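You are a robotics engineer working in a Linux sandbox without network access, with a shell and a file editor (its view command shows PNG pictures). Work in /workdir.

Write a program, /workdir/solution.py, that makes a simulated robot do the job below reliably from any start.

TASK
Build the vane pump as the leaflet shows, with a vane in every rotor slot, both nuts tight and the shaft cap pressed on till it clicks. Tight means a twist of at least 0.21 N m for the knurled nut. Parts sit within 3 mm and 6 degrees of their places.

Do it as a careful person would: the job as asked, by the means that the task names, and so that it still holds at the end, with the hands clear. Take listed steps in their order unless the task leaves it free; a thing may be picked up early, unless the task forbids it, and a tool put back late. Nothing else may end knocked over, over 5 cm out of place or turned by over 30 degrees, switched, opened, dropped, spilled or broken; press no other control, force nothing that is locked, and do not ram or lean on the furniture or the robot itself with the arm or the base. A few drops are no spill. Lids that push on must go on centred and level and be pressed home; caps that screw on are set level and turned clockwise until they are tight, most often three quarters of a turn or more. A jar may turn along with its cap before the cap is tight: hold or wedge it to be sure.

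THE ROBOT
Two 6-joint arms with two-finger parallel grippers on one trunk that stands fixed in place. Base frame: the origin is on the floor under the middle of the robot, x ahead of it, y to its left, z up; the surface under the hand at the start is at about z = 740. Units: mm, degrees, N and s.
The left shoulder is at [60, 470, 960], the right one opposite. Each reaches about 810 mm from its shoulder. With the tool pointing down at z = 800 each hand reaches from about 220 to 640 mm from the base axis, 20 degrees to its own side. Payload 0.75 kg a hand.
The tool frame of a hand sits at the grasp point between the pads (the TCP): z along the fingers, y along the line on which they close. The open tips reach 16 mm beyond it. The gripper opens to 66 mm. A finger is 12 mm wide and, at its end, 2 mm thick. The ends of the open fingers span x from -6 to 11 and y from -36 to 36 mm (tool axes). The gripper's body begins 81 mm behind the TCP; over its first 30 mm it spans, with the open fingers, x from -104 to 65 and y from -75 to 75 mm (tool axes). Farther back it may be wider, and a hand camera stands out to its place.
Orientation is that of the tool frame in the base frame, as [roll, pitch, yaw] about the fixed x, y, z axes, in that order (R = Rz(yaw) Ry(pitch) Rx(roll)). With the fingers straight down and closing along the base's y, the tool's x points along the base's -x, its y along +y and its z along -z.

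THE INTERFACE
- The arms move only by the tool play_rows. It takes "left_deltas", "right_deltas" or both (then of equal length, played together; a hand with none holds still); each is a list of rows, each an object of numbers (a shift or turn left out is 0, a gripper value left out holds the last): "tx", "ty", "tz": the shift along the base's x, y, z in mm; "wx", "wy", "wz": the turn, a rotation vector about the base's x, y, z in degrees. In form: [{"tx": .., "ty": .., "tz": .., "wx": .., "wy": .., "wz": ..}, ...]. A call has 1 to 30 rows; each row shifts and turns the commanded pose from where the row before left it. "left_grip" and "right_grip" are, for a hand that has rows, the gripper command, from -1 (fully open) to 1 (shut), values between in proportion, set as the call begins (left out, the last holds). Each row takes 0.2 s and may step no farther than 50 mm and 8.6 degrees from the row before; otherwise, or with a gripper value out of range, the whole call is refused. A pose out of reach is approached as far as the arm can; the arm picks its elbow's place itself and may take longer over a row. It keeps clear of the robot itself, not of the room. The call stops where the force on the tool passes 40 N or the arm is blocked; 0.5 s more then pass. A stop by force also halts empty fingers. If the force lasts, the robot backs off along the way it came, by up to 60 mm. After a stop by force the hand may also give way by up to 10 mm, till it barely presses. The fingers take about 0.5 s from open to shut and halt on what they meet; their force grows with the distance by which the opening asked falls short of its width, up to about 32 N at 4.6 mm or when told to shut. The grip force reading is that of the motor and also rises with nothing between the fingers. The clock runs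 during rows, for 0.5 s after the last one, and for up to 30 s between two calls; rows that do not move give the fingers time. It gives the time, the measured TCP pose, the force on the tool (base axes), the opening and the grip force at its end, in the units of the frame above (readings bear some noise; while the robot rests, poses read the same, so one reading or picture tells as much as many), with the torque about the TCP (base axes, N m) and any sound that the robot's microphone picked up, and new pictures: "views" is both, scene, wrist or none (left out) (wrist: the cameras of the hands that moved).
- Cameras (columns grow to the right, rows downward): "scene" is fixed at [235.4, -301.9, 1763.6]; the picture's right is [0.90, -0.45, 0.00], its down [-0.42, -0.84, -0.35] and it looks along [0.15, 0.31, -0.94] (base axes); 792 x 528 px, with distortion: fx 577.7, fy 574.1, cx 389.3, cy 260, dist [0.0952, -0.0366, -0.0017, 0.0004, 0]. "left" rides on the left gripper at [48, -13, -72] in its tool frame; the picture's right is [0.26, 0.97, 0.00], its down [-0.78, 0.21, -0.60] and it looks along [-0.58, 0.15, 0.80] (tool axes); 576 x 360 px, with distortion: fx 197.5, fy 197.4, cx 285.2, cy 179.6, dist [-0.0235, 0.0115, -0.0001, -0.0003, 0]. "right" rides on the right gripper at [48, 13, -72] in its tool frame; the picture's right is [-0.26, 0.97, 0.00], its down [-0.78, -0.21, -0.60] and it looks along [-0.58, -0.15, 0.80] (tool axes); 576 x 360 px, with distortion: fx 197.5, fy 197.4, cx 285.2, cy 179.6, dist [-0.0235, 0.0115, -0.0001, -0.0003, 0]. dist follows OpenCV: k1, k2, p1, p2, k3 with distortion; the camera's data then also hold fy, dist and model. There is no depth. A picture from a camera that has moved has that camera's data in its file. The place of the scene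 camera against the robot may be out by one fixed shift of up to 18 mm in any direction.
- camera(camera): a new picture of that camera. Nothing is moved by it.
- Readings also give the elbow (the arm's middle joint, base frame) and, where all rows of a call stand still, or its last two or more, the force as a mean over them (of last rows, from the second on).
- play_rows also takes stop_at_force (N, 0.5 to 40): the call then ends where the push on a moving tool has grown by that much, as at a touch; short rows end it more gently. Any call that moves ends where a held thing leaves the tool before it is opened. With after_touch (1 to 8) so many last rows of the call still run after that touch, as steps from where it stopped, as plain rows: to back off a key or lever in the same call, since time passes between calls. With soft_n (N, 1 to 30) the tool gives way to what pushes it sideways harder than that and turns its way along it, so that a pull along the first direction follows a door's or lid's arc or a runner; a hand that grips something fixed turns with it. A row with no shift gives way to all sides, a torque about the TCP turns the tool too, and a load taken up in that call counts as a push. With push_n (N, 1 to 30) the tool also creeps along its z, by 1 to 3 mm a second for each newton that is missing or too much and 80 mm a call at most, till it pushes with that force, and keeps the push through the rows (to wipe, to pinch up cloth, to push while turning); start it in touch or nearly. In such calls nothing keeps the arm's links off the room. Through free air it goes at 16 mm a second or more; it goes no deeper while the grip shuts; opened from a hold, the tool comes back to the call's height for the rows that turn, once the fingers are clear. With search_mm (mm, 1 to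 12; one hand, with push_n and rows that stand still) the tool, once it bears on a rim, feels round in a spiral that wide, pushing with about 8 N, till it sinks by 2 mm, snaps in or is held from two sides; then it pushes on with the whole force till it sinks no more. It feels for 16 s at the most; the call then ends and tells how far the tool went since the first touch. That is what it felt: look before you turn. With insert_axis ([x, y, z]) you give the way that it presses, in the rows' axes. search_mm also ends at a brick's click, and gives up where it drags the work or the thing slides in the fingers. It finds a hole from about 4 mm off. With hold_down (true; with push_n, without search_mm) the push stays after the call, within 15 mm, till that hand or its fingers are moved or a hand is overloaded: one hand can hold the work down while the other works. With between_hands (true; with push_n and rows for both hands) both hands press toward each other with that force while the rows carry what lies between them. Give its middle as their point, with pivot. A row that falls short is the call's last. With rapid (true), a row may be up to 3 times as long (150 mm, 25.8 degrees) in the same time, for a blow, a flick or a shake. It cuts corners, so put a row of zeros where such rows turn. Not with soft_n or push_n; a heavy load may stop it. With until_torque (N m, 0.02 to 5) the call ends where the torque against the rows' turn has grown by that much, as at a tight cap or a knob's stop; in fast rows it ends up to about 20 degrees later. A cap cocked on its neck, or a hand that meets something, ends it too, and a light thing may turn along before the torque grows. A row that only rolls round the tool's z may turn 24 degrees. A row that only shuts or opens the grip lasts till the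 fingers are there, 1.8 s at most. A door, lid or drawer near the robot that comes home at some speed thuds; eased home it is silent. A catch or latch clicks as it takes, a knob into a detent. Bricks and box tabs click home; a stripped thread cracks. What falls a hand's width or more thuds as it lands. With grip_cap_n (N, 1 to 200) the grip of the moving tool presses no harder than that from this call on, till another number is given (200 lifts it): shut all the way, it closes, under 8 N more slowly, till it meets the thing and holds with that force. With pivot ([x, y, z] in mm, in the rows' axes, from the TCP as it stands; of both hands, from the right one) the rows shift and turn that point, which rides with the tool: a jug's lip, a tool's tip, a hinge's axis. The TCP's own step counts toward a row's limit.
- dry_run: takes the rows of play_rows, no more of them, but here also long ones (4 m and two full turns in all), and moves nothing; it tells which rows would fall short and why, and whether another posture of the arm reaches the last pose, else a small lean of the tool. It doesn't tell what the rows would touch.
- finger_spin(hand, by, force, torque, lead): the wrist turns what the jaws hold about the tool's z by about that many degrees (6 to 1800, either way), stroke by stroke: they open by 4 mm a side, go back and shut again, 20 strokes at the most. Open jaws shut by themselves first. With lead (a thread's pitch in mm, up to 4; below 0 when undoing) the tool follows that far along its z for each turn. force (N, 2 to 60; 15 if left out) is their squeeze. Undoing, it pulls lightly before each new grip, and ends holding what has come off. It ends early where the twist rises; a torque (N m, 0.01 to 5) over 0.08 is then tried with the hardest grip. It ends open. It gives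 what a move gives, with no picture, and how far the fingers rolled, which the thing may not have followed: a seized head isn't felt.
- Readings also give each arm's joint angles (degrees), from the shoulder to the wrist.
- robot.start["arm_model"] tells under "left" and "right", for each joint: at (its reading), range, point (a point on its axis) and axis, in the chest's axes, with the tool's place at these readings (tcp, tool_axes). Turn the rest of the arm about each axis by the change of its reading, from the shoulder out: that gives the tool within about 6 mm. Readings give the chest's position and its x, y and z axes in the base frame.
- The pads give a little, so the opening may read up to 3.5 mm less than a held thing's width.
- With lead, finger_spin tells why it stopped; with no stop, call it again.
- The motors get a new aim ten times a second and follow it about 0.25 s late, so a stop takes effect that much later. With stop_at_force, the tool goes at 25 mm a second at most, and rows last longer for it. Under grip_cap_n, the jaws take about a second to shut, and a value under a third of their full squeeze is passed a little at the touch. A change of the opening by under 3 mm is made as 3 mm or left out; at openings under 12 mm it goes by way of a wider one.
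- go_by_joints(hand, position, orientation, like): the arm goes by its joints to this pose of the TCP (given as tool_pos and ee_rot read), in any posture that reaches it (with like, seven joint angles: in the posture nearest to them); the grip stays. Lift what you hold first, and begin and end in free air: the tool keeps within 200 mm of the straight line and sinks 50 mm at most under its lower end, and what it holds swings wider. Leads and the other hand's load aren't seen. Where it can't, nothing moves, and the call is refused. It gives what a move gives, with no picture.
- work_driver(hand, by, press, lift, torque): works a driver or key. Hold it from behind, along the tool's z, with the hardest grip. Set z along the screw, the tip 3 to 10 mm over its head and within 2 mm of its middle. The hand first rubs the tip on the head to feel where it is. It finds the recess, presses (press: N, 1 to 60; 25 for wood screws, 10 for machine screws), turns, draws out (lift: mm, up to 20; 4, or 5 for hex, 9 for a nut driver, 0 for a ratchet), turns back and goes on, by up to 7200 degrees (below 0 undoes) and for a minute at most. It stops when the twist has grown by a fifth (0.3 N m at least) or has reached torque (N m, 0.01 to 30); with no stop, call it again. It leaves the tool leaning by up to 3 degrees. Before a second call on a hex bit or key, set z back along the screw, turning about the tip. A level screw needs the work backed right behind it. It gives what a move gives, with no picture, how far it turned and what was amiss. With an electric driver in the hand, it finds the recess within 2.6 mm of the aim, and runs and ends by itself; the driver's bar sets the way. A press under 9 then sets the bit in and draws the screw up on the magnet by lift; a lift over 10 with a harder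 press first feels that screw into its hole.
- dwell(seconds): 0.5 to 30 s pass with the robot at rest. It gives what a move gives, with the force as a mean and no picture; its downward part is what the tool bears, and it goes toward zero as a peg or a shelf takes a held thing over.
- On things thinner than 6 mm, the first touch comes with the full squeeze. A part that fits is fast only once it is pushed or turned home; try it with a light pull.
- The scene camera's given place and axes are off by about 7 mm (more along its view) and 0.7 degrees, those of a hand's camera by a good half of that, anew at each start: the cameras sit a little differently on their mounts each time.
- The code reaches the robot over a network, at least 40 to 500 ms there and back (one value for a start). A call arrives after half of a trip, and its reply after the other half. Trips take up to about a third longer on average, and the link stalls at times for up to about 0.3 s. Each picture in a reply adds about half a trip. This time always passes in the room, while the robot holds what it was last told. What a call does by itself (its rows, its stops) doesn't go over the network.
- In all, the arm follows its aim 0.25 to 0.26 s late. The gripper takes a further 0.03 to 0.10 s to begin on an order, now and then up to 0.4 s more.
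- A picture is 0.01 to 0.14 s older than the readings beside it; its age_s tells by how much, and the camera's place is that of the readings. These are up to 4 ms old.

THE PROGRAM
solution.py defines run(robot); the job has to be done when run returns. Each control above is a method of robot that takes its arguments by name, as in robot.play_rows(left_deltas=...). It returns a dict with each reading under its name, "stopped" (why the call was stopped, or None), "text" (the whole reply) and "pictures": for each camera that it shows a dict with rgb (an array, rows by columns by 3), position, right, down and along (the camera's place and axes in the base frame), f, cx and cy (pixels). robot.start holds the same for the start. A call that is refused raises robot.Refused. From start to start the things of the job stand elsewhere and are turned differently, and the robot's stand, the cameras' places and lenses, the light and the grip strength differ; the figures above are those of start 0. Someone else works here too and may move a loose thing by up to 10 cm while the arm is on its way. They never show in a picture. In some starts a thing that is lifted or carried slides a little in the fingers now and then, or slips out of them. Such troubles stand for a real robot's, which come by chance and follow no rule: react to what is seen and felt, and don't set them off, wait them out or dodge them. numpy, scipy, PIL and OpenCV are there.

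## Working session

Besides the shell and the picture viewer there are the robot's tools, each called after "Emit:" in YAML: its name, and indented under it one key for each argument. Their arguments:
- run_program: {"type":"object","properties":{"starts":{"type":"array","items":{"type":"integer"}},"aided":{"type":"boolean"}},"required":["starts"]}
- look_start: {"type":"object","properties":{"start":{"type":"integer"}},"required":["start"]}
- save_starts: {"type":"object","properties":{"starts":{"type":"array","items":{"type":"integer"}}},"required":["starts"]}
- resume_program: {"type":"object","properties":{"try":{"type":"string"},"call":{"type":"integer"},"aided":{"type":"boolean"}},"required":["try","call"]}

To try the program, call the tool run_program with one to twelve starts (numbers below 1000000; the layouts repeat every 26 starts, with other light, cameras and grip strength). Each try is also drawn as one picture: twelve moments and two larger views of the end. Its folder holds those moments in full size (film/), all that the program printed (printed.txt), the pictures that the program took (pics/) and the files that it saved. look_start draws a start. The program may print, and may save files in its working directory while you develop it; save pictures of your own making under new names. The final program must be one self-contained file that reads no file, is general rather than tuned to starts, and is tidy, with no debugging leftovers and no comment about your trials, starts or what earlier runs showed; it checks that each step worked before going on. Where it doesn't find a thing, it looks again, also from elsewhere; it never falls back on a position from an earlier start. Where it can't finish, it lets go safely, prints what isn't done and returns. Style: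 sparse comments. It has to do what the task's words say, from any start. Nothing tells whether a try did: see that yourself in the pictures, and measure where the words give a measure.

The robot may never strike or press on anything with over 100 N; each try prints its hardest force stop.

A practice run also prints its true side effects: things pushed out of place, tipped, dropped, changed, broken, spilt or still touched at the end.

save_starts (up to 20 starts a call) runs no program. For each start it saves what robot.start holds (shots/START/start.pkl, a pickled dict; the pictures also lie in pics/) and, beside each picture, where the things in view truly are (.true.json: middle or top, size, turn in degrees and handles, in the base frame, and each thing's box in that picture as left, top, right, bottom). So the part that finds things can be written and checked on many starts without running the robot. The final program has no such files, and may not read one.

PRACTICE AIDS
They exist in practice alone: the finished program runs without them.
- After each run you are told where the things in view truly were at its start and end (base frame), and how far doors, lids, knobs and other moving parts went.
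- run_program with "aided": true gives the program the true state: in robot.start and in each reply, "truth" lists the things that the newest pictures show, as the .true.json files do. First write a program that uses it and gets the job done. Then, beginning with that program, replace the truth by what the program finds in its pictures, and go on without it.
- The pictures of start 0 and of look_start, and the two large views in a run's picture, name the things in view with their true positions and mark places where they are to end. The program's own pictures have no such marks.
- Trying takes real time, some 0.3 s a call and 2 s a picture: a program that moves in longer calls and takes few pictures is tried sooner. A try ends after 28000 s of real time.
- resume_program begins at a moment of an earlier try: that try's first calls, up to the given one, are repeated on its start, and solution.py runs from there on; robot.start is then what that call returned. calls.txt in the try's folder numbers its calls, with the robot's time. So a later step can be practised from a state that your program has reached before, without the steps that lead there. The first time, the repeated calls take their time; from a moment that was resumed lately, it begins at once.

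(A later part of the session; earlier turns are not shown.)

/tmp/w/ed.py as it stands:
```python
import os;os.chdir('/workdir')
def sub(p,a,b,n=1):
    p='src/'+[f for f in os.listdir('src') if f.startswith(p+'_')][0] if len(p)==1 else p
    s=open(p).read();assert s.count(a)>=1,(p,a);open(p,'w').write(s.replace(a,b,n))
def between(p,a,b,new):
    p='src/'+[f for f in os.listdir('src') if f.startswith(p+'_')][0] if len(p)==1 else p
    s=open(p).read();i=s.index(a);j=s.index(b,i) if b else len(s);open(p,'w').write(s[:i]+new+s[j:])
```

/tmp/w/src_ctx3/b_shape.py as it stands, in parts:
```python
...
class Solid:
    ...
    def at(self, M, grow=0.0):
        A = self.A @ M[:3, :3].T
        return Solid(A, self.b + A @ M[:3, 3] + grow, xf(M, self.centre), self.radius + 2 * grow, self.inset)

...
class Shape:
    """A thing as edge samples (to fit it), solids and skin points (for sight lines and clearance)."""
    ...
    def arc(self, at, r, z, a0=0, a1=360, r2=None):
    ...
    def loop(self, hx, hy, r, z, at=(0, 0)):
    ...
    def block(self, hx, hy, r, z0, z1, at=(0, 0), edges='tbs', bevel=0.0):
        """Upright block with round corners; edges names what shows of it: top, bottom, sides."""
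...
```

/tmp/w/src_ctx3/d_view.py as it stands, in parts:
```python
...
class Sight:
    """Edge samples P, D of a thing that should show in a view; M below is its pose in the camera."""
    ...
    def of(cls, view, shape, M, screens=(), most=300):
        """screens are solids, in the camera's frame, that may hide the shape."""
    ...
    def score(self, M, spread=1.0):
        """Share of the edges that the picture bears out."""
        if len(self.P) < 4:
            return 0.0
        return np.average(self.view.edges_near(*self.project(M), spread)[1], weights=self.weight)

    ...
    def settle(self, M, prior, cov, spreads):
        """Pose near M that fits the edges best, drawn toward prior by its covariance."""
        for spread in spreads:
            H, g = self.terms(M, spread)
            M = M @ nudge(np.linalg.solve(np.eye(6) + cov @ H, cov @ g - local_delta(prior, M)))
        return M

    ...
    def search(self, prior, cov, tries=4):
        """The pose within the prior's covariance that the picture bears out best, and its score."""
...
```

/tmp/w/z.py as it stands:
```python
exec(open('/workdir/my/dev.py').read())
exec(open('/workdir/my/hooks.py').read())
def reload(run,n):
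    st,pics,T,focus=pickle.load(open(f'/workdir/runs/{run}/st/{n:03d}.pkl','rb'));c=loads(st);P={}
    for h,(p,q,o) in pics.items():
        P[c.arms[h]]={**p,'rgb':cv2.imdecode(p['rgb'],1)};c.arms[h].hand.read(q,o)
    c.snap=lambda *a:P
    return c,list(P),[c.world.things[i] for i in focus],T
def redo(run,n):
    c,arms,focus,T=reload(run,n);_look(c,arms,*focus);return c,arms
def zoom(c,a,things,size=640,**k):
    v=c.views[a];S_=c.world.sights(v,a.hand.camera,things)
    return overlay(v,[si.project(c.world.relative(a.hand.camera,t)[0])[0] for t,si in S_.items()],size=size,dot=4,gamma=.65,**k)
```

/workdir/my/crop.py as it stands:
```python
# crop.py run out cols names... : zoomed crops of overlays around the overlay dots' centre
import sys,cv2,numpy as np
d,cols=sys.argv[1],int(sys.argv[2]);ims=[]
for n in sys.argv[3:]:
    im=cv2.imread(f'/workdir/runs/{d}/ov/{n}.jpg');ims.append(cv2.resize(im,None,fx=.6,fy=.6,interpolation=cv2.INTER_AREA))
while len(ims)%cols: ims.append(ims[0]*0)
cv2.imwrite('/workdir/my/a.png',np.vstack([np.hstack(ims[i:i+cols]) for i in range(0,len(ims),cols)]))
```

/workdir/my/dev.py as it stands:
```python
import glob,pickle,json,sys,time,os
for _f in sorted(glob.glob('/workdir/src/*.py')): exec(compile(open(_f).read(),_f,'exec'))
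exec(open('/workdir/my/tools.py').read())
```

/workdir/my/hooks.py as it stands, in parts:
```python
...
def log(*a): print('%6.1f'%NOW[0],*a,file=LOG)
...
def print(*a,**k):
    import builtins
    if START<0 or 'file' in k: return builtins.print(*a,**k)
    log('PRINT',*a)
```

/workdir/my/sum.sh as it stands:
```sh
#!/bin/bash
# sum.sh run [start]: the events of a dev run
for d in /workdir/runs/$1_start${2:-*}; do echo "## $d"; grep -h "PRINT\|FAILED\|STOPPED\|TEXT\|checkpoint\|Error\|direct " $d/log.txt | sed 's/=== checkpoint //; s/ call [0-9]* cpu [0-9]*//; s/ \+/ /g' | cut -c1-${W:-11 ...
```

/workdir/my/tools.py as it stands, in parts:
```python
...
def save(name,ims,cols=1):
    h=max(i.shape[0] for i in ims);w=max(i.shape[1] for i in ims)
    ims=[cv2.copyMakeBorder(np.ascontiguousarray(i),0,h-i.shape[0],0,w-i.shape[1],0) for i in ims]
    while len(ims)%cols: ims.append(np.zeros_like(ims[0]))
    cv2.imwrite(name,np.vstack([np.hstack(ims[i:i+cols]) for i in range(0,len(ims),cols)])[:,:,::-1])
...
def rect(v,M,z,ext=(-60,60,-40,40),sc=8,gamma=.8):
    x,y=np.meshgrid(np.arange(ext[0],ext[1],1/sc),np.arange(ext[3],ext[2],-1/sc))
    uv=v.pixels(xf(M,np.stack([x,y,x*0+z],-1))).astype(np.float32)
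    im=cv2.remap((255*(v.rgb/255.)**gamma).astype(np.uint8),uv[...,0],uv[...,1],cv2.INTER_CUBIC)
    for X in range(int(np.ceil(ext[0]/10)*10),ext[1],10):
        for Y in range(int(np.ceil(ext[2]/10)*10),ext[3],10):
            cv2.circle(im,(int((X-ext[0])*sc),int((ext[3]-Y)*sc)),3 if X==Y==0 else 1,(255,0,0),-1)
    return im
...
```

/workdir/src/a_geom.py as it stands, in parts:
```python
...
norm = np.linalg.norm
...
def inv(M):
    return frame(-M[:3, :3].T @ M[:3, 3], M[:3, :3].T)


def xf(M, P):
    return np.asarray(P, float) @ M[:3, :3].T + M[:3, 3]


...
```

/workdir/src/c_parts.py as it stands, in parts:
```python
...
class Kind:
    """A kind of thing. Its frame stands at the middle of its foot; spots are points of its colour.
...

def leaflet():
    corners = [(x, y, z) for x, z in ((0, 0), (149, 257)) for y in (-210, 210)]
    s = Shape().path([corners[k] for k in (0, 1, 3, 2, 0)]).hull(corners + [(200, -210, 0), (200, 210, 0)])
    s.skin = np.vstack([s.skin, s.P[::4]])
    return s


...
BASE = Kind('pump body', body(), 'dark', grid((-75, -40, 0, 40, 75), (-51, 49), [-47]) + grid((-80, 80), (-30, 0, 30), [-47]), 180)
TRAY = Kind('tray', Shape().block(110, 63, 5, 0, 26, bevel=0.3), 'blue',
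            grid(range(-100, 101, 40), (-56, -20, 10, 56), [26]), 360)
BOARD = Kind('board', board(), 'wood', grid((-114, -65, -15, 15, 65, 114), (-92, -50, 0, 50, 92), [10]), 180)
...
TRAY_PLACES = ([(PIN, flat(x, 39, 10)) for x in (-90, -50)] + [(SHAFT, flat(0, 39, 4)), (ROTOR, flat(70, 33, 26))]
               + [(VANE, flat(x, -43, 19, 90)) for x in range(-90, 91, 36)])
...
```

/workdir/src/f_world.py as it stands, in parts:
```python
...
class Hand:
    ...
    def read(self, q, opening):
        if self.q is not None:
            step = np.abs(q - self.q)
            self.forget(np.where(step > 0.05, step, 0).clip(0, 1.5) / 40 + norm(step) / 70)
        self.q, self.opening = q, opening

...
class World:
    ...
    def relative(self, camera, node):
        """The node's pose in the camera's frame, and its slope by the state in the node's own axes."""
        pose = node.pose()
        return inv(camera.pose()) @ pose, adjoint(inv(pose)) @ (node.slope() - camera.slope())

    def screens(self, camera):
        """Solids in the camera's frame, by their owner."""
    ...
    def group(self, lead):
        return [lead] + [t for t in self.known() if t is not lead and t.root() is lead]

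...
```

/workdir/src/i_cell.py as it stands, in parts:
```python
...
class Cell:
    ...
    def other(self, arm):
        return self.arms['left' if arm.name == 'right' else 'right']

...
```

View /workdir/my/a.png

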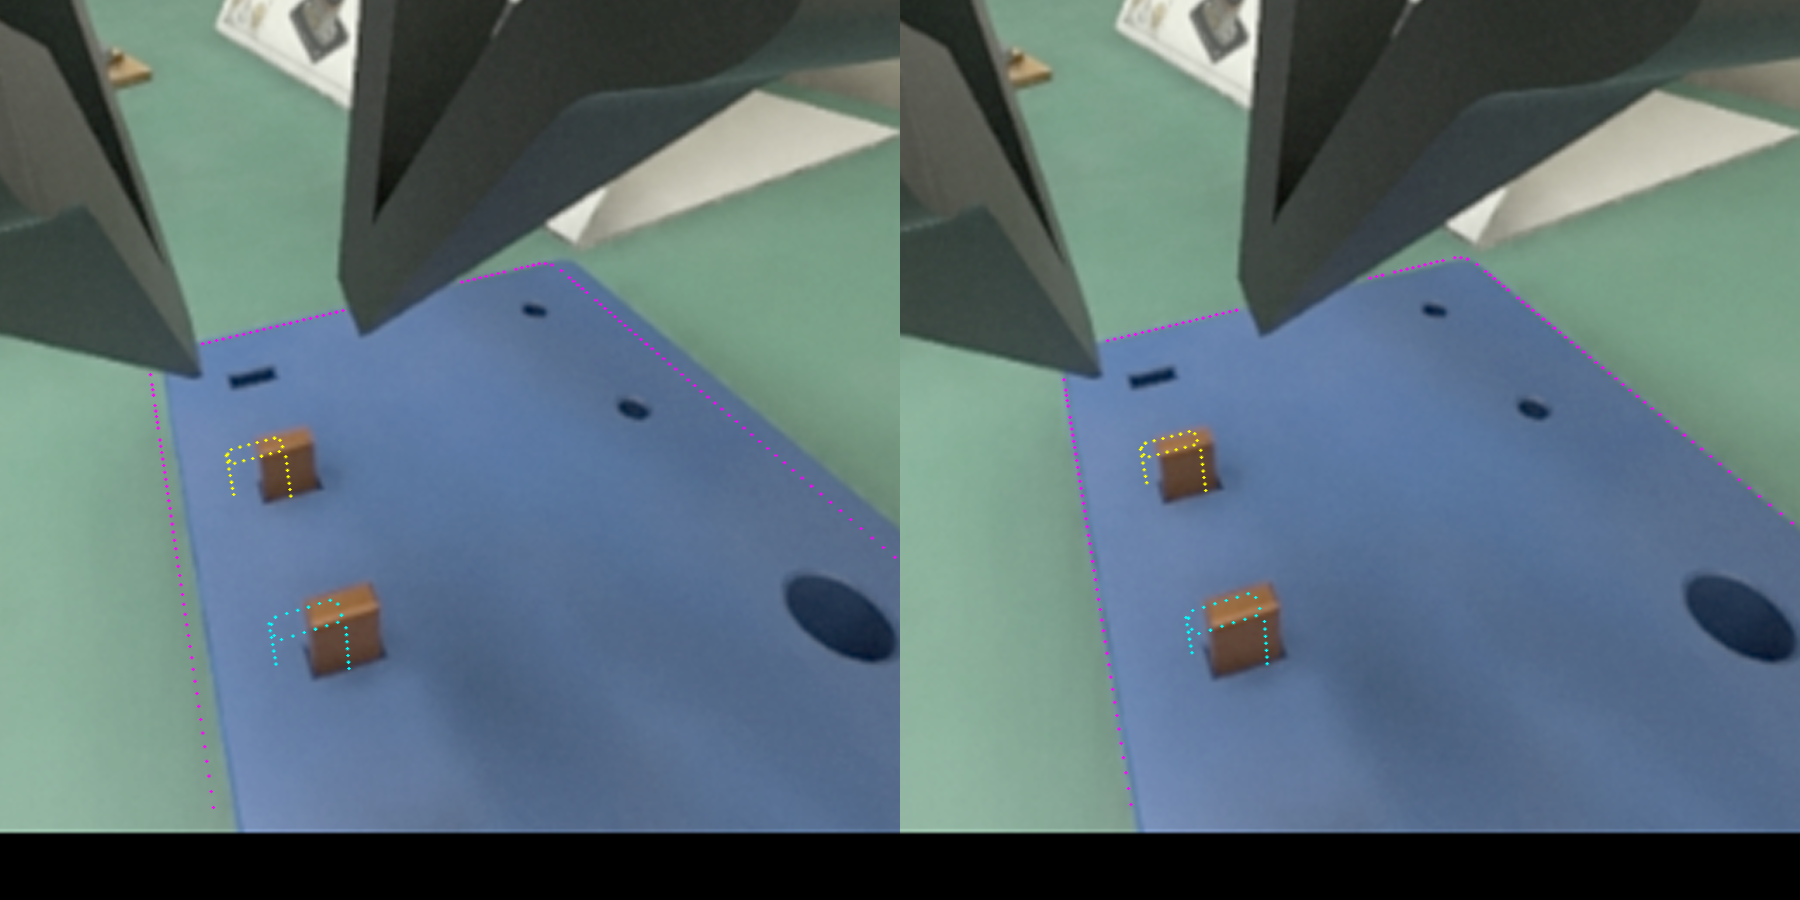

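```bash
cd /workdir; cat > /tmp/w/t2.py <<'E'
exec(open('/tmp/w/z.py').read())
import re
ims=[]
for run in ['024_start26','024_start28','024_start39','024_start40','024_start49']:
    L=[l for l in open(f'runs/{run}/log.txt') if ' look ' in l and 'tray:' in l]
    n=int(L[0].split()[2]);print(run,L[0][:100])
    c,arms=redo(run,n);a=arms[0]
    M=c.world.relative(a.hand.camera,c.tray)[0]
    ims.append(rect(c.views[a],M,26,(-125,125,-75,75),sc=3.6))
save('my/a.png',ims,2)
E
rm -f my/a.png; python /tmp/w/t2.py
```

```text
024_start26   43.5 look 3 r[-2.2 1.6 -1] tray:0.50/185

024_start28   42.3 look 3 r[8.4 1.5 0.4] tray:0.64/127

024_start39   41.0 look 3 r[1.3 -3.7 0.4] tray:0.44/185

024_start40   46.2 look 3 r[-4.1 -4.4 1.8] tray:0.79/175

024_start49   42.4 look 3 r[-0.7 0.5 4.1] tray:0.81/189
```

View /workdir/my/a.png

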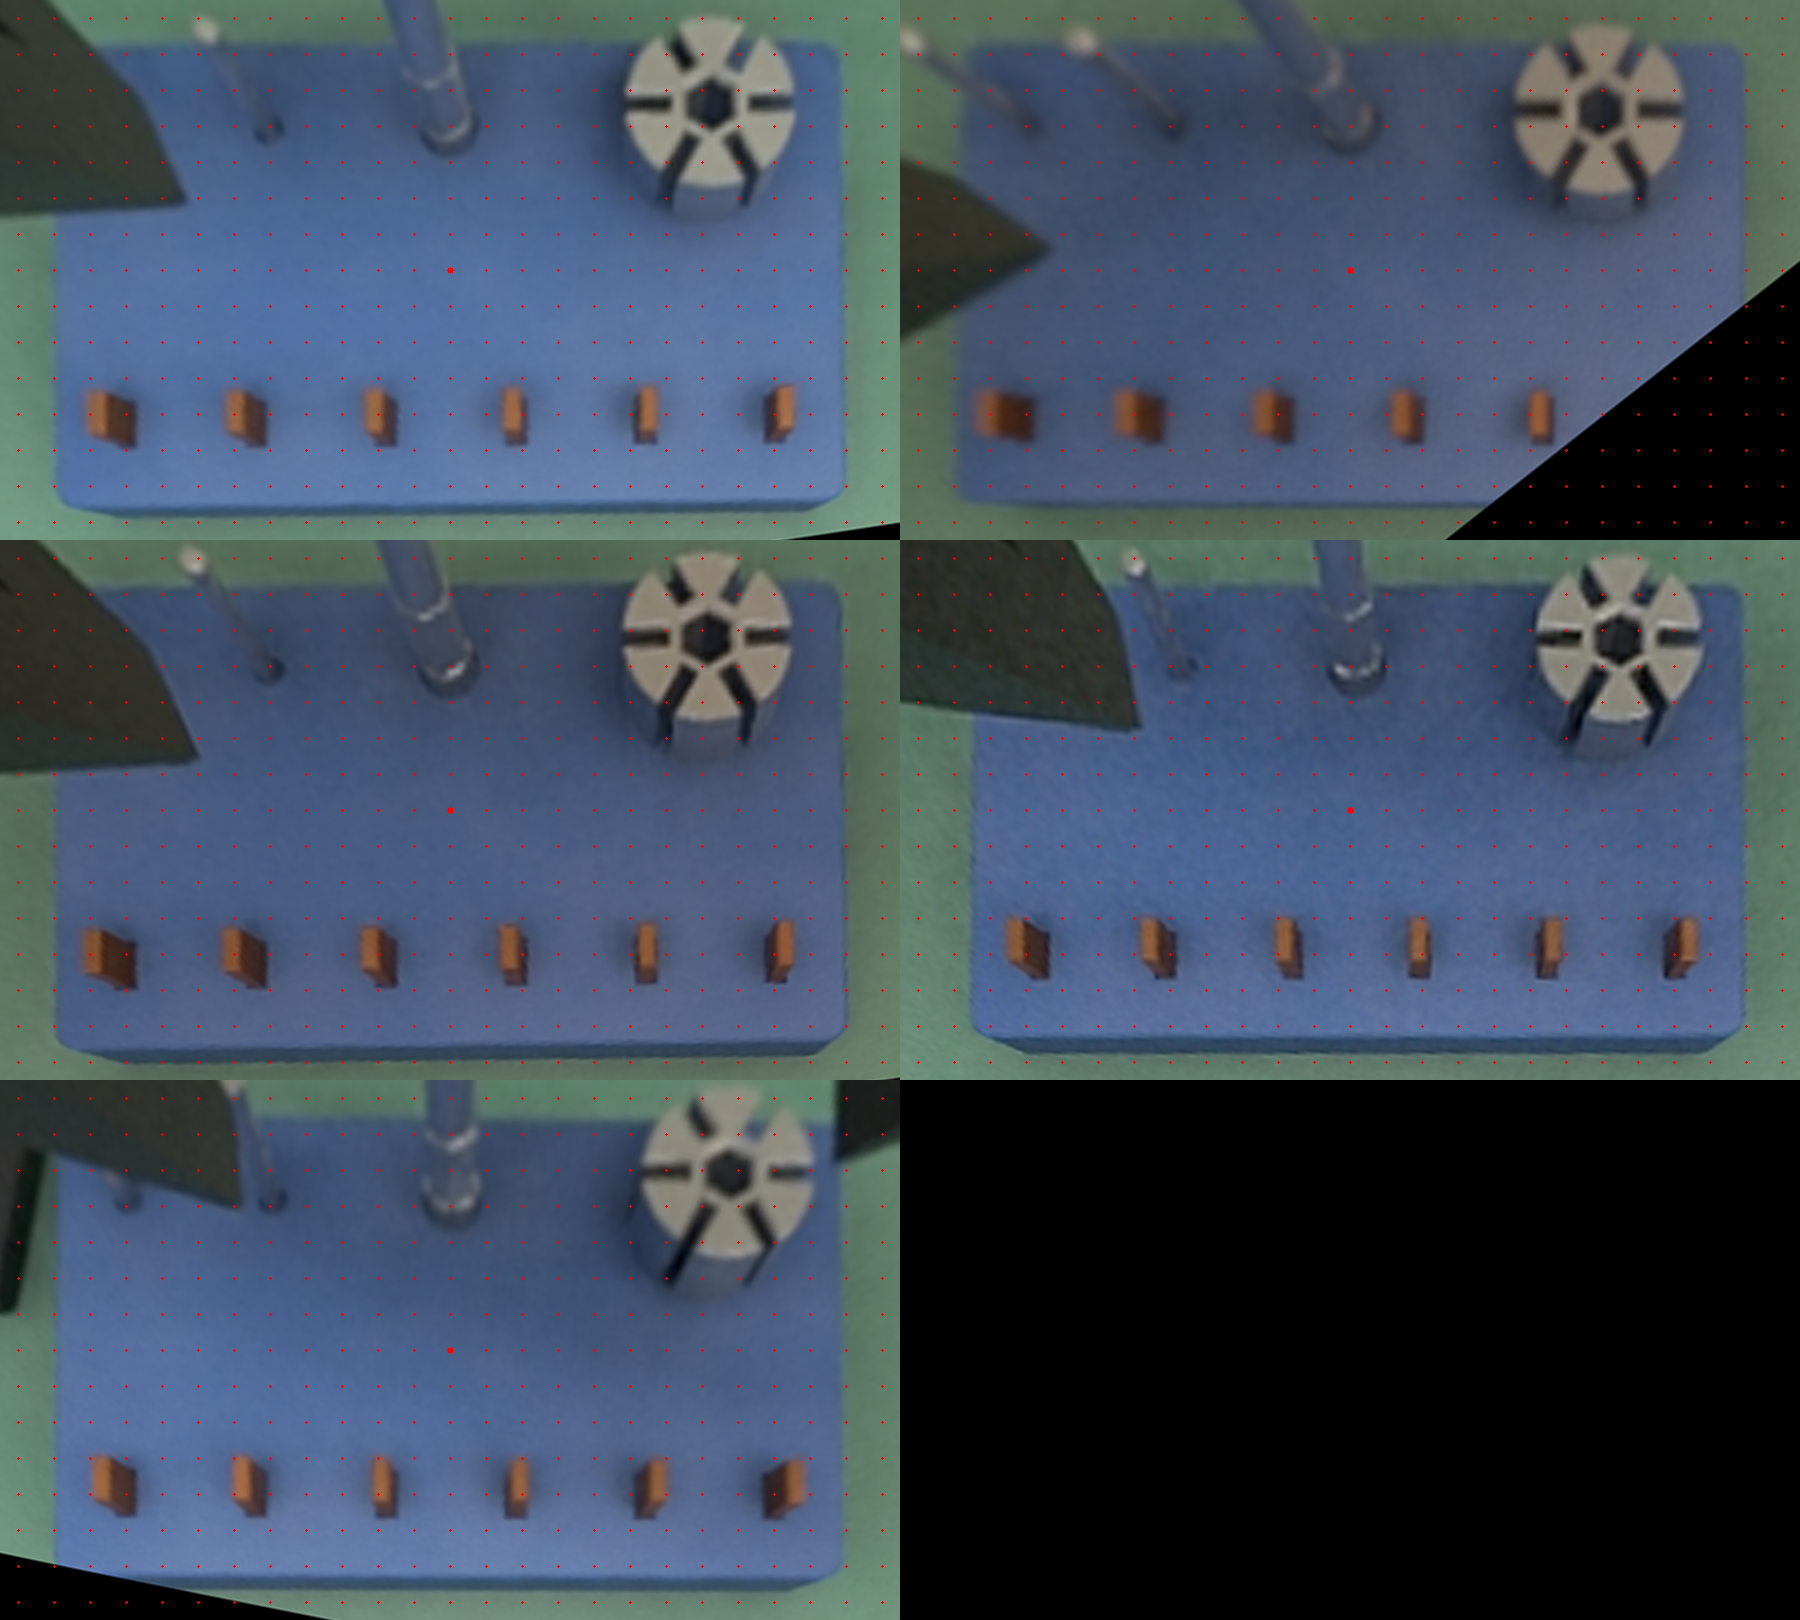

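```bash
cd /workdir; cat > /tmp/w/t3.py <<'E'
exec(open('/tmp/w/z.py').read())
import re
cases=[]
for run in ['024_start26','024_start28','024_start39','024_start40','024_start49']:
    L=[l for l in open(f'runs/{run}/log.txt') if ' look ' in l and 'tray:' in l and 'held' not in l and float(l.split()[0])<700]
    for l in L[::2][:9]:
        n=int(l.split()[2])
        c,arms=redo(run,n);a=arms[0]
        cases.append([c,a,c.world.relative(a.hand.camera,c.tray)[0],run,n])
def make(x0,x1,y0,y1,r,h,ph,pw,pl,sh,bev):
    s=Shape().block((x1-x0)/2,(y1-y0)/2,r,26-h,26,((x0+x1)/2,(y0+y1)/2),bevel=bev)
    for x in(-90,-50): s.arc((x,39),ph,26)
    s.arc((0,39),sh,26)
    for x in range(-90,91,36): s.loop(pw,pl,0,26,(x,-43))
    return s
def whole(c,a,M,shape):
    v=c.views[a];w=c.world;cam=a.hand.camera
    G=w.group(c.tray);sc=w.screens(cam);fing=sc[a.hand]+sc[c.other(a).hand]
    Ms={t:(M@t.M if t is not c.tray else M) for t in G};sh={t:(t.kind.shape if t is not c.tray else shape) for t in G}
    sol={t:[s.at(Ms[t]) for s in sh[t].solids] for t in G};out=[]
    for t in G:
        s=Sight.of(v,sh[t],Ms[t],fing+[q for o in G if o is not t for q in sol[o]],most=700)
        if len(s.P)>3: I=inv(M)@Ms[t];out.append((xf(I,s.P),s.D@I[:3,:3].T,s.weight))
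    return Sight(v,*[np.concatenate(x) for x in zip(*out)])
for c,a,M,run,n in cases:
    for t in c.world.group(c.tray)[1:]:
        t.M=min((m for k,m in TRAY_PLACES if k is t.kind),key=lambda m:norm(m[:3,3]-t.M[:3,3]))
p=dict(x0=-110,x1=110,y0=-65,y1=63,r=5,h=26,ph=3.8,pw=2.7,pl=6.5,sh=8,bev=.3)
cov=np.diag([4,4,4,1.5,1.5,1.5])**2
def refit(first=False):
    sh=make(**p)
    for k in cases:
        s=whole(k[0],k[1],k[2],sh)
        k[2]=s.search(k[2],cov)[0] if first else s.settle(k[2],k[2],cov,(1.5,1.2,1,1))
def tot(q):
    sh=make(**q);t=w=0
    for c,a,M,*_ in cases:
        s=whole(c,a,M,sh);t+=s.score(M,.7)*s.size;w+=s.size
    return t/w
refit(True)
for it in range(4):
    for k,st in dict(y0=.6,y1=.6,x0=.6,x1=.6,r=1,h=.8,ph=.3,pw=.3,pl=.3,sh=.3).items():
        if it%2==1 and k not in('x0','x1','y0','y1'): continue
        xs=np.arange(-2,3)*st/(1+it*.5);sc=[tot({**p,k:p[k]+x}) for x in xs];p[k]=round(p[k]+xs[np.argmax(sc)],2)
    refit();print(round(tot(p),3),p,flush=True)
sh=make(**p)
print([(k[3][-2:],k[4],round(whole(*k[:3],sh).score(k[2]),2)) for k in cases])
E
python /tmp/w/t3.py 2>&1 | sed 's/np.float64//g'
```

```text
0.681 {'x0': (-110.0), 'x1': (110.0), 'y0': (-65.0), 'y1': (63.0), 'r': (5.0), 'h': (26.0), 'ph': (4.1), 'pw': (2.7), 'pl': (5.9), 'sh': (8.0), 'bev': 0.3}
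0.693 {'x0': (-110.0), 'x1': (110.0), 'y0': (-65.0), 'y1': (63.4), 'r': (5.0), 'h': (26.0), 'ph': (4.1), 'pw': (2.7), 'pl': (5.9), 'sh': (8.0), 'bev': 0.3}
0.696 {'x0': (-110.0), 'x1': (110.0), 'y0': (-65.0), 'y1': (63.4), 'r': (5.5), 'h': (26.0), 'ph': (3.95), 'pw': (2.7), 'pl': (5.6), 'sh': (8.0), 'bev': 0.3}
0.701 {'x0': (-110.0), 'x1': (110.0), 'y0': (-65.0), 'y1': (63.64), 'r': (5.5), 'h': (26.0), 'ph': (3.95), 'pw': (2.7), 'pl': (5.6), 'sh': (8.0), 'bev': 0.3}
[('26', 3, (0.83)), ('26', 5, (0.77)), ('26', 16, (0.79)), ('26', 18, (0.76)), ('26', 58, (0.77)), ('26', 74, (0.8)), ('26', 76, (0.78)), ('26', 120, (0.75)), ('26', 141, (0.75)), ('28', 3, (0.75)), ('28', 5, (0.76)), ('28', 18, (0.62)), ('28', 20, (0.62)), ('28', 53, (0.73)), ('28', 68, (0.74)), ('28', 70, (0.72)), ('39', 3, (0.83)), ('39', 5, (0.75)), ('39', 19, (0.8)), ('39', 21, (0.79)), ('39', 56, (0.76)), ('39', 74, (0.8)), ('39', 76, (0.85)), ('39', 123, (0.8)), ('39', 138, (0.85)), ('40', 3, (0.84)), ('40', 5, (0.75)), ('40', 18, (0.79)), ('40', 20, (0.79)), ('40', 53, (0.74)), ('40', 69, (0.78)), ('40', 71, (0.82)), ('40', 123, (0.74)), ('49', 3, (0.82)), ('49', 12, (0.75)), ('49', 25, (0.78)), ('49', 27, (0.74)), ('49', 64, (0.77)), ('49', 79, (0.79)), ('49', 81, (0.78)), ('49', 127, (0.74)), ('49', 137, (0.81))]
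```

```bash
cd /workdir; cat > /tmp/w/e1.py <<'E'
exec(open('/tmp/w/ed.py').read())
sub('c',"def leaflet():","""def tray():
    s = Shape().block(110, 64.3, 5.5, 0, 26, (0, -0.7), bevel=0.3)
    return s.arc((-90, 39), 4, 26).arc((-50, 39), 4, 26).arc((0, 39), 8, 26)


def leaflet():""")
sub('c',"""Kind('tray', Shape().block(110, 63, 5, 0, 26, bevel=0.3), 'blue',
            grid""","Kind('tray', tray(), 'blue', grid")
E
python /tmp/w/e1.py; rm -f my/a.png; python my/crop.py 024_start30 2 004r 009r 010l 008r; cat runs/024_start30/pics/004_scene.json | head -c 600; ls runs/024_start30/pics/*scene.png
```

```text
{"position": [53.3, -679.5, 1387.6], "right": [0.7579, -0.6524, 0.0], "down": [-0.3862, -0.4486, -0.806], "along": [0.5259, 0.6108, -0.5919], "f": 598.1, "cx": 389.3, "cy": 260.0, "fy": 594.4, "dist": [0.0952, -0.0366, -0.0017, 0.0004, 0], "model": "radial", "age_s": 0.039}runs/024_start30/pics/000_scene.png
runs/024_start30/pics/004_scene.png
runs/024_start30/pics/026_scene.png
```

View /workdir/my/a.png

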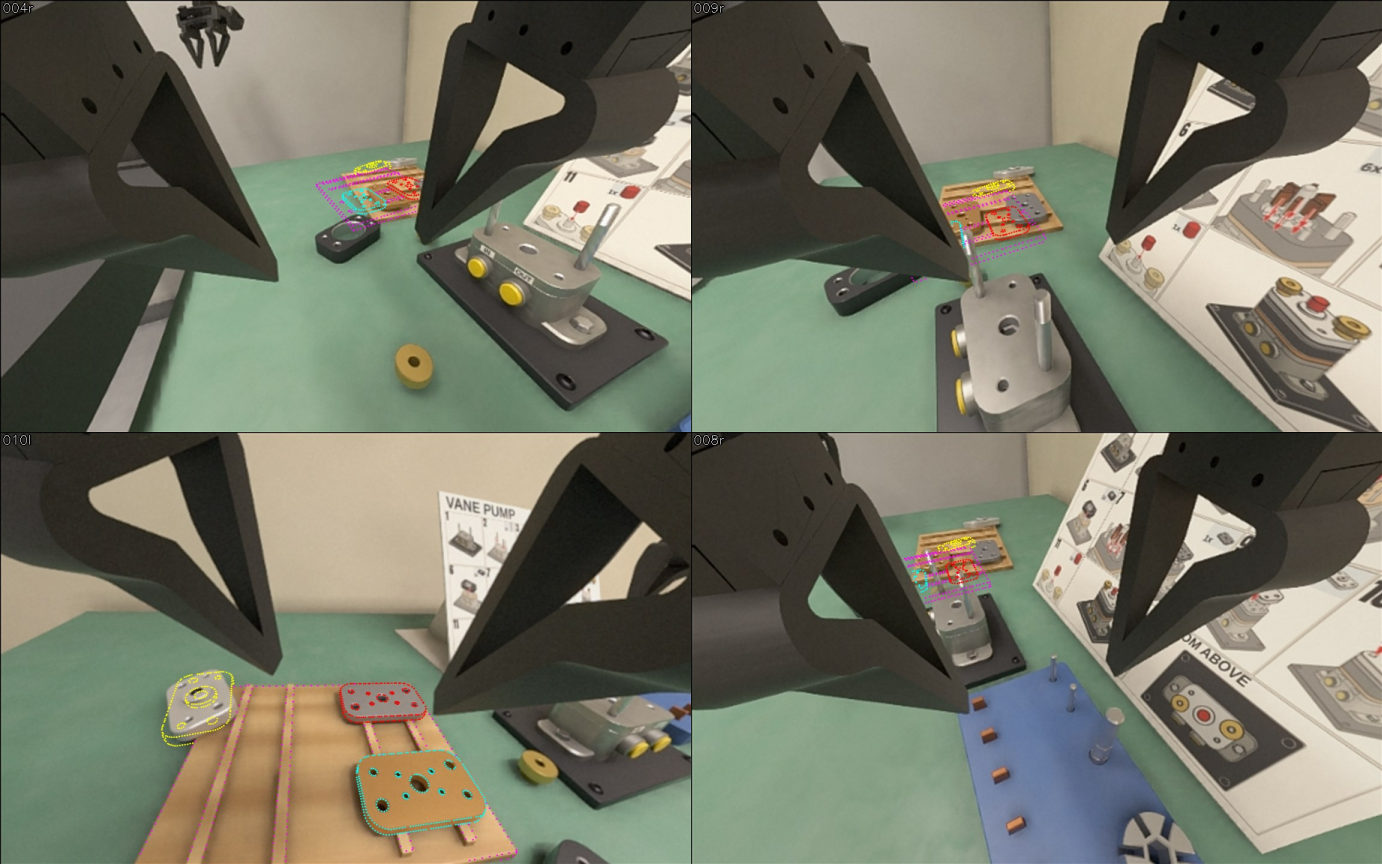

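```bash
cd /workdir; python - <<'E'
import json,glob
for f in sorted(glob.glob('shots/*/pics/*scene.json'),key=lambda f:int(f.split('/')[1]))+sorted(glob.glob('runs/024*/pics/000_scene.json')):
    p=json.load(open(f));print(f.split('/')[1],[round(x) for x in p['position']],p['along'],round(p['f']))
E
```

```text
0 [235, -302, 1764] [0.155, 0.3117, -0.9375] 578
1 [-235, -420, 1307] [0.7067, 0.5597, -0.4328] 707
2 [102, 178, 1839] [0.2557, -0.031, -0.9663] 688
3 [286, -731, 1527] [0.2049, 0.6977, -0.6865] 681
4 [303, -693, 1524] [0.2485, 0.6451, -0.7226] 481
5 [314, 848, 1407] [0.1272, -0.7511, -0.6478] 530
6 [180, -270, 1919] [0.225, 0.3115, -0.9232] 682
7 [150, -534, 1678] [0.2307, 0.467, -0.8536] 591
8 [190, -592, 1462] [0.2441, 0.6924, -0.679] 531
9 [-193, -426, 1366] [0.682, 0.5188, -0.5155] 707
10 [254, -658, 1551] [0.2405, 0.6197, -0.747] 545
11 [278, 712, 1403] [0.1931, -0.7269, -0.659] 593
12 [231, -737, 1636] [0.2849, 0.5796, -0.7635] 568
13 [47, 23, 1954] [0.3602, 0.0586, -0.931] 707
14 [129, -610, 1946] [0.3046, 0.5004, -0.8105] 707
15 [129, -860, 1805] [0.2384, 0.6491, -0.7224] 707
16 [-173, -402, 1505] [0.5951, 0.4991, -0.6299] 707
17 [298, -674, 1410] [0.1917, 0.7359, -0.6494] 530
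18 [-37, -768, 1292] [0.4411, 0.7587, -0.4794] 597
19 [166, -603, 1476] [0.3373, 0.6287, -0.7007] 512
20 [82, -590, 1652] [0.3956, 0.5076, -0.7654] 664
21 [-114, -1120, 1206] [0.4653, 0.8493, -0.2493] 707
22 [12, -722, 1742] [0.3569, 0.6302, -0.6895] 707
23 [203, -420, 1646] [0.2064, 0.46, -0.8636] 588
24 [39, -665, 1923] [0.3246, 0.4989, -0.8036] 707
25 [-37, -900, 1674] [0.3976, 0.6528, -0.6449] 699
024_start26 [104, -514, 1603] [0.3186, 0.5284, -0.787] 685
024_start28 [46, -355, 1670] [0.3677, 0.4761, -0.7988] 707
024_start30 [53, -680, 1388] [0.5259, 0.6108, -0.5919] 598
024_start39 [116, -431, 1636] [0.3068, 0.5041, -0.8073] 558
024_start40 [133, -616, 1942] [0.302, 0.506, -0.808] 707
024_start49 [34, -666, 1856] [0.2836, 0.5361, -0.7951] 707
```

Emit:
save_starts:
  starts: [56,57,58,59,60,61,62,63,64,65,66,67]

```text
shots/56: start.pkl, pics/000_scene.true.json, pics/000_right.true.json, pics/000_left.true.json
shots/57: start.pkl, pics/000_scene.true.json, pics/000_right.true.json, pics/000_left.true.json
shots/58: start.pkl, pics/000_scene.true.json, pics/000_right.true.json, pics/000_left.true.json
shots/59: start.pkl, pics/000_scene.true.json, pics/000_right.true.json, pics/000_left.true.json
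shots/60: start.pkl, pics/000_scene.true.json, pics/000_right.true.json, pics/000_left.true.json
shots/61: start.pkl, pics/000_scene.true.json, pics/000_right.true.json, pics/000_left.true.json
shots/62: start.pkl, pics/000_scene.true.json, pics/000_right.true.json, pics/000_left.true.json
shots/63: start.pkl, pics/000_scene.true.json, pics/000_right.true.json, pics/000_left.true.json
shots/64: start.pkl, pics/000_scene.true.json, pics/000_right.true.json, pics/000_left.true.json
shots/65: start.pkl, pics/000_scene.true.json, pics/000_right.true.json, pics/000_left.true.json
shots/66: start.pkl, pics/000_scene.true.json, pics/000_right.true.json, pics/000_left.true.json
shots/67: start.pkl, pics/000_scene.true.json, pics/000_right.true.json, pics/000_left.true.json
```

```bash
cd /workdir; my/sum.sh 024 28 | cut -c1-1500; grep -n "s04" runs/024_start28/log.txt; awk '$1>=395 && $1<=560' runs/024_start28/log.txt | cut -c1-190 | grep -v " mv " | head -70
```

```text
## /workdir/runs/024_start28
 42 survey; 113 s00; 163 s01; 247 s02; 322 s03; 479 s04; 720 PRINT fitting the cam ring: the cam ring does not go in; 729 STOPPED play_rows stopped in row 5 (left hand): the force on the tool passed its limit at 40 N (the rea; 729 PRINT fitting the cam ring: the left hand was held up on its way; 762 direct 1 detour 2.5; 802 PRINT fitting the cam ring: the fingers missed the cam ring; 813 direct 1 detour 2.5; 851 PRINT fitting the cam ring: the fingers missed the cam ring; 859 direct 1 detour 2.5; 905 PRINT fitting the cam ring: the fingers missed the cam ring; 913 direct 1 detour 2.5; 954 PRINT fitting the cam ring: the fingers missed the cam ring; 954 FAILED fitting the cam ring Traceback (most recent call last):; 960 s05; 960 direct 1 detour 0.6;1053 s06;1053 direct 2 detour 1.6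;1139 PRINT fitting vane 2: the fingers missed the vane;1196 PRINT fitting vane 2: the fingers missed the vane;1270 PRINT fitting vane 2: the fingers missed the vane;1348 PRINT fitting vane 2: the fingers missed the vane;1425 PRINT fitting vane 2: the fingers missed the vane;1498 PRINT fitting vane 2: the fingers missed the vane;1498 FAILED fitting vane 2 Traceback (most recent call last):;1504 s07;1613 s08;1613 direct 2 detour 1.4;1626 PRINT fitting vane 4: the vane is not where it was;1662 direct 2 detour 1.4;1681 PRINT fitting vane 4: the fingers missed the vane;1699 direct 2 detour 1.7;1735 PRINT fitting vane 4: the fingers missed the vane;1757 direct 2 detour 1.4;1775 PRINT fitting vane 4: the f
292: 479.3 === checkpoint s04 call 259 cpu 40
 398.4 look 84 r[-0.1 0.5 0] l[0 0.1 -0.1] body:0.64/202 rotor:0.71/281 held [16.9 0.4 22] t0.7 inB [0.2 -0.5 33.5 120.2]
 398.4    off [-0.5 0 25.5 0.4 -0.4 0.2]
 402.2 look 85 r[-0.5 0.2 -0.2] l[0 0 0] body:0.62/198 rotor:0.70/281 held [16.9 0.3 21.9] t0.9 inB [-1.1 0.8 33.1 120.4]
 402.2    off [1.2 0.5 25.1 0 -1.1 0.4]
 406.0 look 86 r[-0.3 0.2 0.1] l[-0.1 -0.1 0] body:0.60/198 rotor:0.69/279 held [16.7 0.4 21.7] t0.7 inB [-2.1 0.6 33.8 120.3]
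 406.0    off [1.6 1.5 25.8 0.4 -0.6 0.3]
 410.0 look 87 r[0.2 0 0.3] l[0.1 0.2 0.1] body:0.64/221 rotor:0.69/286 held [16.7 0.2 21.9] t0.0 inB [0.1 0.6 26.9 119.5]
 410.0    off [0.5 -0.3 18.9 -0.4 -0.3 -0.5]
 413.8 look 88 r[0 0.1 0] l[-0.2 0 0] body:0.63/207 rotor:0.69/278 held [16.7 0.3 22] t0.8 inB [-1.9 0.8 28.3 120.3]
 413.8    off [1.6 1.2 20.3 0.5 -0.5 0.3]
 416.5 look 89 r[-0.2 0.4 -0.2] l[0.1 0.1 0] body:0.62/204 rotor:0.68/284 held [16.8 0.3 21.9] t0.5 inB [0.3 0.4 33.7 120]
 420.3 look 90 r[0.1 0.1 0.1] l[0 0 0] body:0.65/213 rotor:0.71/283 held [16.7 0.3 21.9] t0.3 inB [0.1 0.1 28.9 119.9]
 420.3    off [0.1 -0.1 20.9 -0.1 -0.1 -0.1]
 424.1 look 91 r[-0.2 0.1 0.2] l[0 0 0.1] body:0.65/206 rotor:0.70/279 held [16.7 0.3 21.9] t0.9 inB [-1.9 0.9 28.9 119.9]
 424.1    off [1.7 1.2 20.9 0.5 -0.7 -0.1]
 426.9 look 92 r[-0.1 0.2 -0.4] l[0 0 0] body:0.61/201 rotor:0.68/284 held [16.6 0.3 22] t0.1 inB [-0.7 0.4 35.1 120.2]
 430.5 look 93 r[-0.2 0.3 0.1] l[-0.1 -0.1 0.1] body:0.66/200 rotor:0.68/283 held [16.6 0.3 22] t0.8 inB [-1.5 0.3 36.1 120.2]
 433.0 look 94 r[-0.1 0.1 -0.1] l[0 0 0] body:0.65/202 rotor:0.68/285 held [16.6 0.3 21.9] t0.4 inB [-0.5 -0.1 34.4 120.3]
 436.8 look 95 r[0.3 -0.1 0.3] l[0 0.1 0] body:0.64/211 rotor:0.68/282 held [16.7 0.3 22] t0.6 inB [0.3 -0.1 30.5 120]
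 436.8    off [-0.3 -0.2 22.5 0.2 -0.1 0]
 440.6 look 96 r[-0.4 0.3 -0.1] l[0 0 0.1] body:0.62/205 rotor:0.69/281 held [16.7 0.3 21.9] t0.7 inB [-1.6 0.9 31.4 120]
 440.6    off [1.6 1 23.4 0.3 -0.6 0]
 443.4 look 97 r[-0.2 0.2 -0.4] l[-0.1 0.1 -0.1] body:0.62/201 rotor:0.67/283 held [16.5 0.3 22] t0.3 inB [0 0.1 36.4 120.3]
 447.1 look 98 r[0.1 0.4 0.2] l[-0.1 -0.1 0] body:0.62/209 rotor:0.69/284 held [16.7 0.3 22] t0.6 inB [0.5 -0.2 31.8 120]
 447.1    off [-0.4 -0.3 23.8 0.2 -0.2 0]
 450.9 look 99 r[-0.2 0.1 0.2] l[-0.1 -0.1 -0.1] body:0.63/208 rotor:0.67/282 held [16.7 0.4 22] t0.5 inB [-0.9 0.9 30.5 120.6]
 450.9    off [1.3 0.3 22.5 -0.1 -0.8 0.6]
 454.8 look 100 r[0 0.1 -0.1] l[0 0 0] body:0.66/221 rotor:0.69/287 held [16.6 0.3 22] t0.5 inB [0 0.3 26.2 119.7]
 454.8    off [0.3 -0.1 18.2 0.1 -0.1 -0.3]
 458.6 look 101 r[0.1 -0.1 0.1] l[0 0 0.1] body:0.64/214 rotor:0.70/282 held [16.7 0.3 21.9] t0.7 inB [-1.6 0.8 26.8 120.1]
 458.6    off [1.5 1 18.8 0.2 -0.7 0.1]
 462.4 look 102 r[0 0.4 -0.1] l[0 0 0] body:0.67/230 rotor:0.72/284 held [16.6 0.3 22] t0.5 inB [-0.6 1 23.8 120]
 462.4    off [1.2 0 15.8 0.1 -0.6 0]
 466.2 look 103 r[-0.1 0 0.1] l[-0.1 0 0.1] body:0.65/271 rotor:0.70/266 held [16.6 0.3 21.7] t0.9 inB [-1.3 0.7 15.3 120.1]
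 466.2    off [1.2 0.8 7.3 0.5 -0.2 0.1]
 469.8 look 104 r[-0.1 0.2 -0.3] l[0 0.1 0.1] body:0.65/280 rotor:0.72/269 held [16.5 0.4 21.8] t0.9 inB [-1.2 0.3 10.2 120.3]
 469.8    off [0.9 0.9 2.2 0.6 -0.5 0.3]
 473.4 look 105 r[0.1 0 0] l[-0.1 0 0.1] body:0.69/288 rotor:0.70/279 held [16.6 0.3 21.7] t0.6 inB [-1.2 0.6 8.6 120.1]
 473.4    off [1.1 0.7 0.6 0.2 -0.6 0.1]
 476.4  grip r 50 -> 50.2 [0.8 -0.4 -0.1]
 479.3 look 106 r[-0.4 0.3 0.2] l[0.1 0 0] body:0.63/214 rotor:0.67/357
 479.3    seated [0.5 0.2 0.2 -0.2 -0.5 -0.9] 0.67 TRUE [480 100 821] yaw 29 tilt 0
 479.3 === checkpoint s04 call 259 cpu 40
 486.8 look 107 l[0.3 -1.7 1.7] ring:0.78/233
 490.4 look 108 l[0.1 0.3 0.4] ring:0.75/269
 493.3 look 109 l[0.1 -0.1 0] ring:0.73/302
 495.3  grip l 0 -> 57.9 [-0.2 -0.1 -0.4]
 496.2 look 110 l[0.1 0 0] ring:0.71/303 held [5.4 0.2 25.5] t18.2 inB [-415.8 86.5 -52.4 62]
 499.6 look 111 l[0.3 0.3 0.5] ring:0.72/303 held [5.3 0.2 25.5] t18.4 inB [-416.6 83.8 -19.9 62.3]
 510.2 look 112 l[-1.7 0.8 -2.1] body:0.92/11 ring:0.73/304 held [5.3 0.2 25.6] t1.7 inB [-0.2 -7.1 83.9 0]
 517.2 look 113 l[0.1 0 0] r[-0.7 0.2 -1.3] body:0.67/192 ring:0.75/353 held [5.3 0.1 25.6] t1.8 inB [-0.6 -6.8 82.8 0.2]
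 520.0 look 114 l[-0.1 0.2 -0.1] r[-0.5 0.4 -0.8] body:0.67/188 ring:0.75/370 held [5.3 0.1 25.6] t0.5 inB [0 0.3 76.9 0]
 522.9 look 115 l[0 0.2 -0.1] r[0 0.1 -0.1] body:0.67/189 ring:0.71/370 held [5.3 0.1 25.6] t0.3 inB [0.4 1.4 71.6 -0.2]
 525.5 look 116 l[-0.1 0 -0.1] r[-0.1 0.1 -0.2] body:0.67/186 ring:0.72/375 held [5.3 0.1 25.6] t0.3 inB [0.3 0.5 64.8 0.3]
 529.3 look 117 l[-0.2 0 -0.1] r[0.1 0 0.1] body:0.66/186 ring:0.71/374 held [5.3 0.1 25.6] t0.5 inB [0.5 -0.3 65.1 0.2]
 529.3    off [0.5 -0.3 57.1 0.1 -0.5 0.2]
 533.1 look 118 l[0 0.1 -0.1] r[-0.1 0.1 0.2] body:0.67/188 ring:0.72/372 held [5.3 0.1 25.6] t0.3 inB [0.1 1 66.5 0.2]
 533.1    off [0.1 1 58.5 0.4 -0.4 0.2]
 536.9 look 119 l[-0.1 -0.1 0] r[0.1 -0.1 -0.1] body:0.67/190 ring:0.74/373 held [5.3 0.1 25.6] t0.3 inB [0.4 1.1 68.4 0.1]
 536.9    off [0.4 1.1 60.4 0.3 -0.4 0.1]
 539.7 look 120 l[-0.2 0 0] r[-0.2 0.2 -0.3] body:0.67/190 ring:0.76/369 held [5.3 0 25.6] t0.7 inB [-0.2 1.2 74.6 0.1]
 543.6 look 121 l[0 0 0] r[-0.1 0.1 -0.1] body:0.66/183 ring:0.75/373 held [5.3 0 25.6] t0.9 inB [0.9 0.7 73.1 -0.2]
 547.4 look 122 l[0 -0.2 0] r[-0.1 0.1 0] body:0.67/191 ring:0.76/371 held [5.3 0 25.6] t1.0 inB [0.2 0.3 72.5 -0.1]
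 551.2 look 123 l[0.1 -0.3 0.2] r[0 -0.1 -0.1] body:0.67/191 ring:0.72/374 held [5.3 0 25.6] t0.4 inB [0.2 -0.1 64.7 0.1]
 551.2    off [0.2 -0.1 56.7 0.1 0 0.1]
 555.0 look 124 l[-0.1 0.1 -0.1] r[0 -0.1 0] body:0.68/190 ring:0.71/373 held [5.3 0 25.6] t0.5 inB [0.5 -0.2 64.3 0]
 555.0    off [0.5 -0.2 56.3 0 -0.3 0]
 558.8 look 125 l[-0.2 -0.1 -0.1] r[0 0.1 0] body:0.68/188 ring:0.71/373 held [5.3 0 25.6] t0.5 inB [0.2 0.2 63 0]
 558.8    off [0.2 0.2 55 0 -0.3 0]
```

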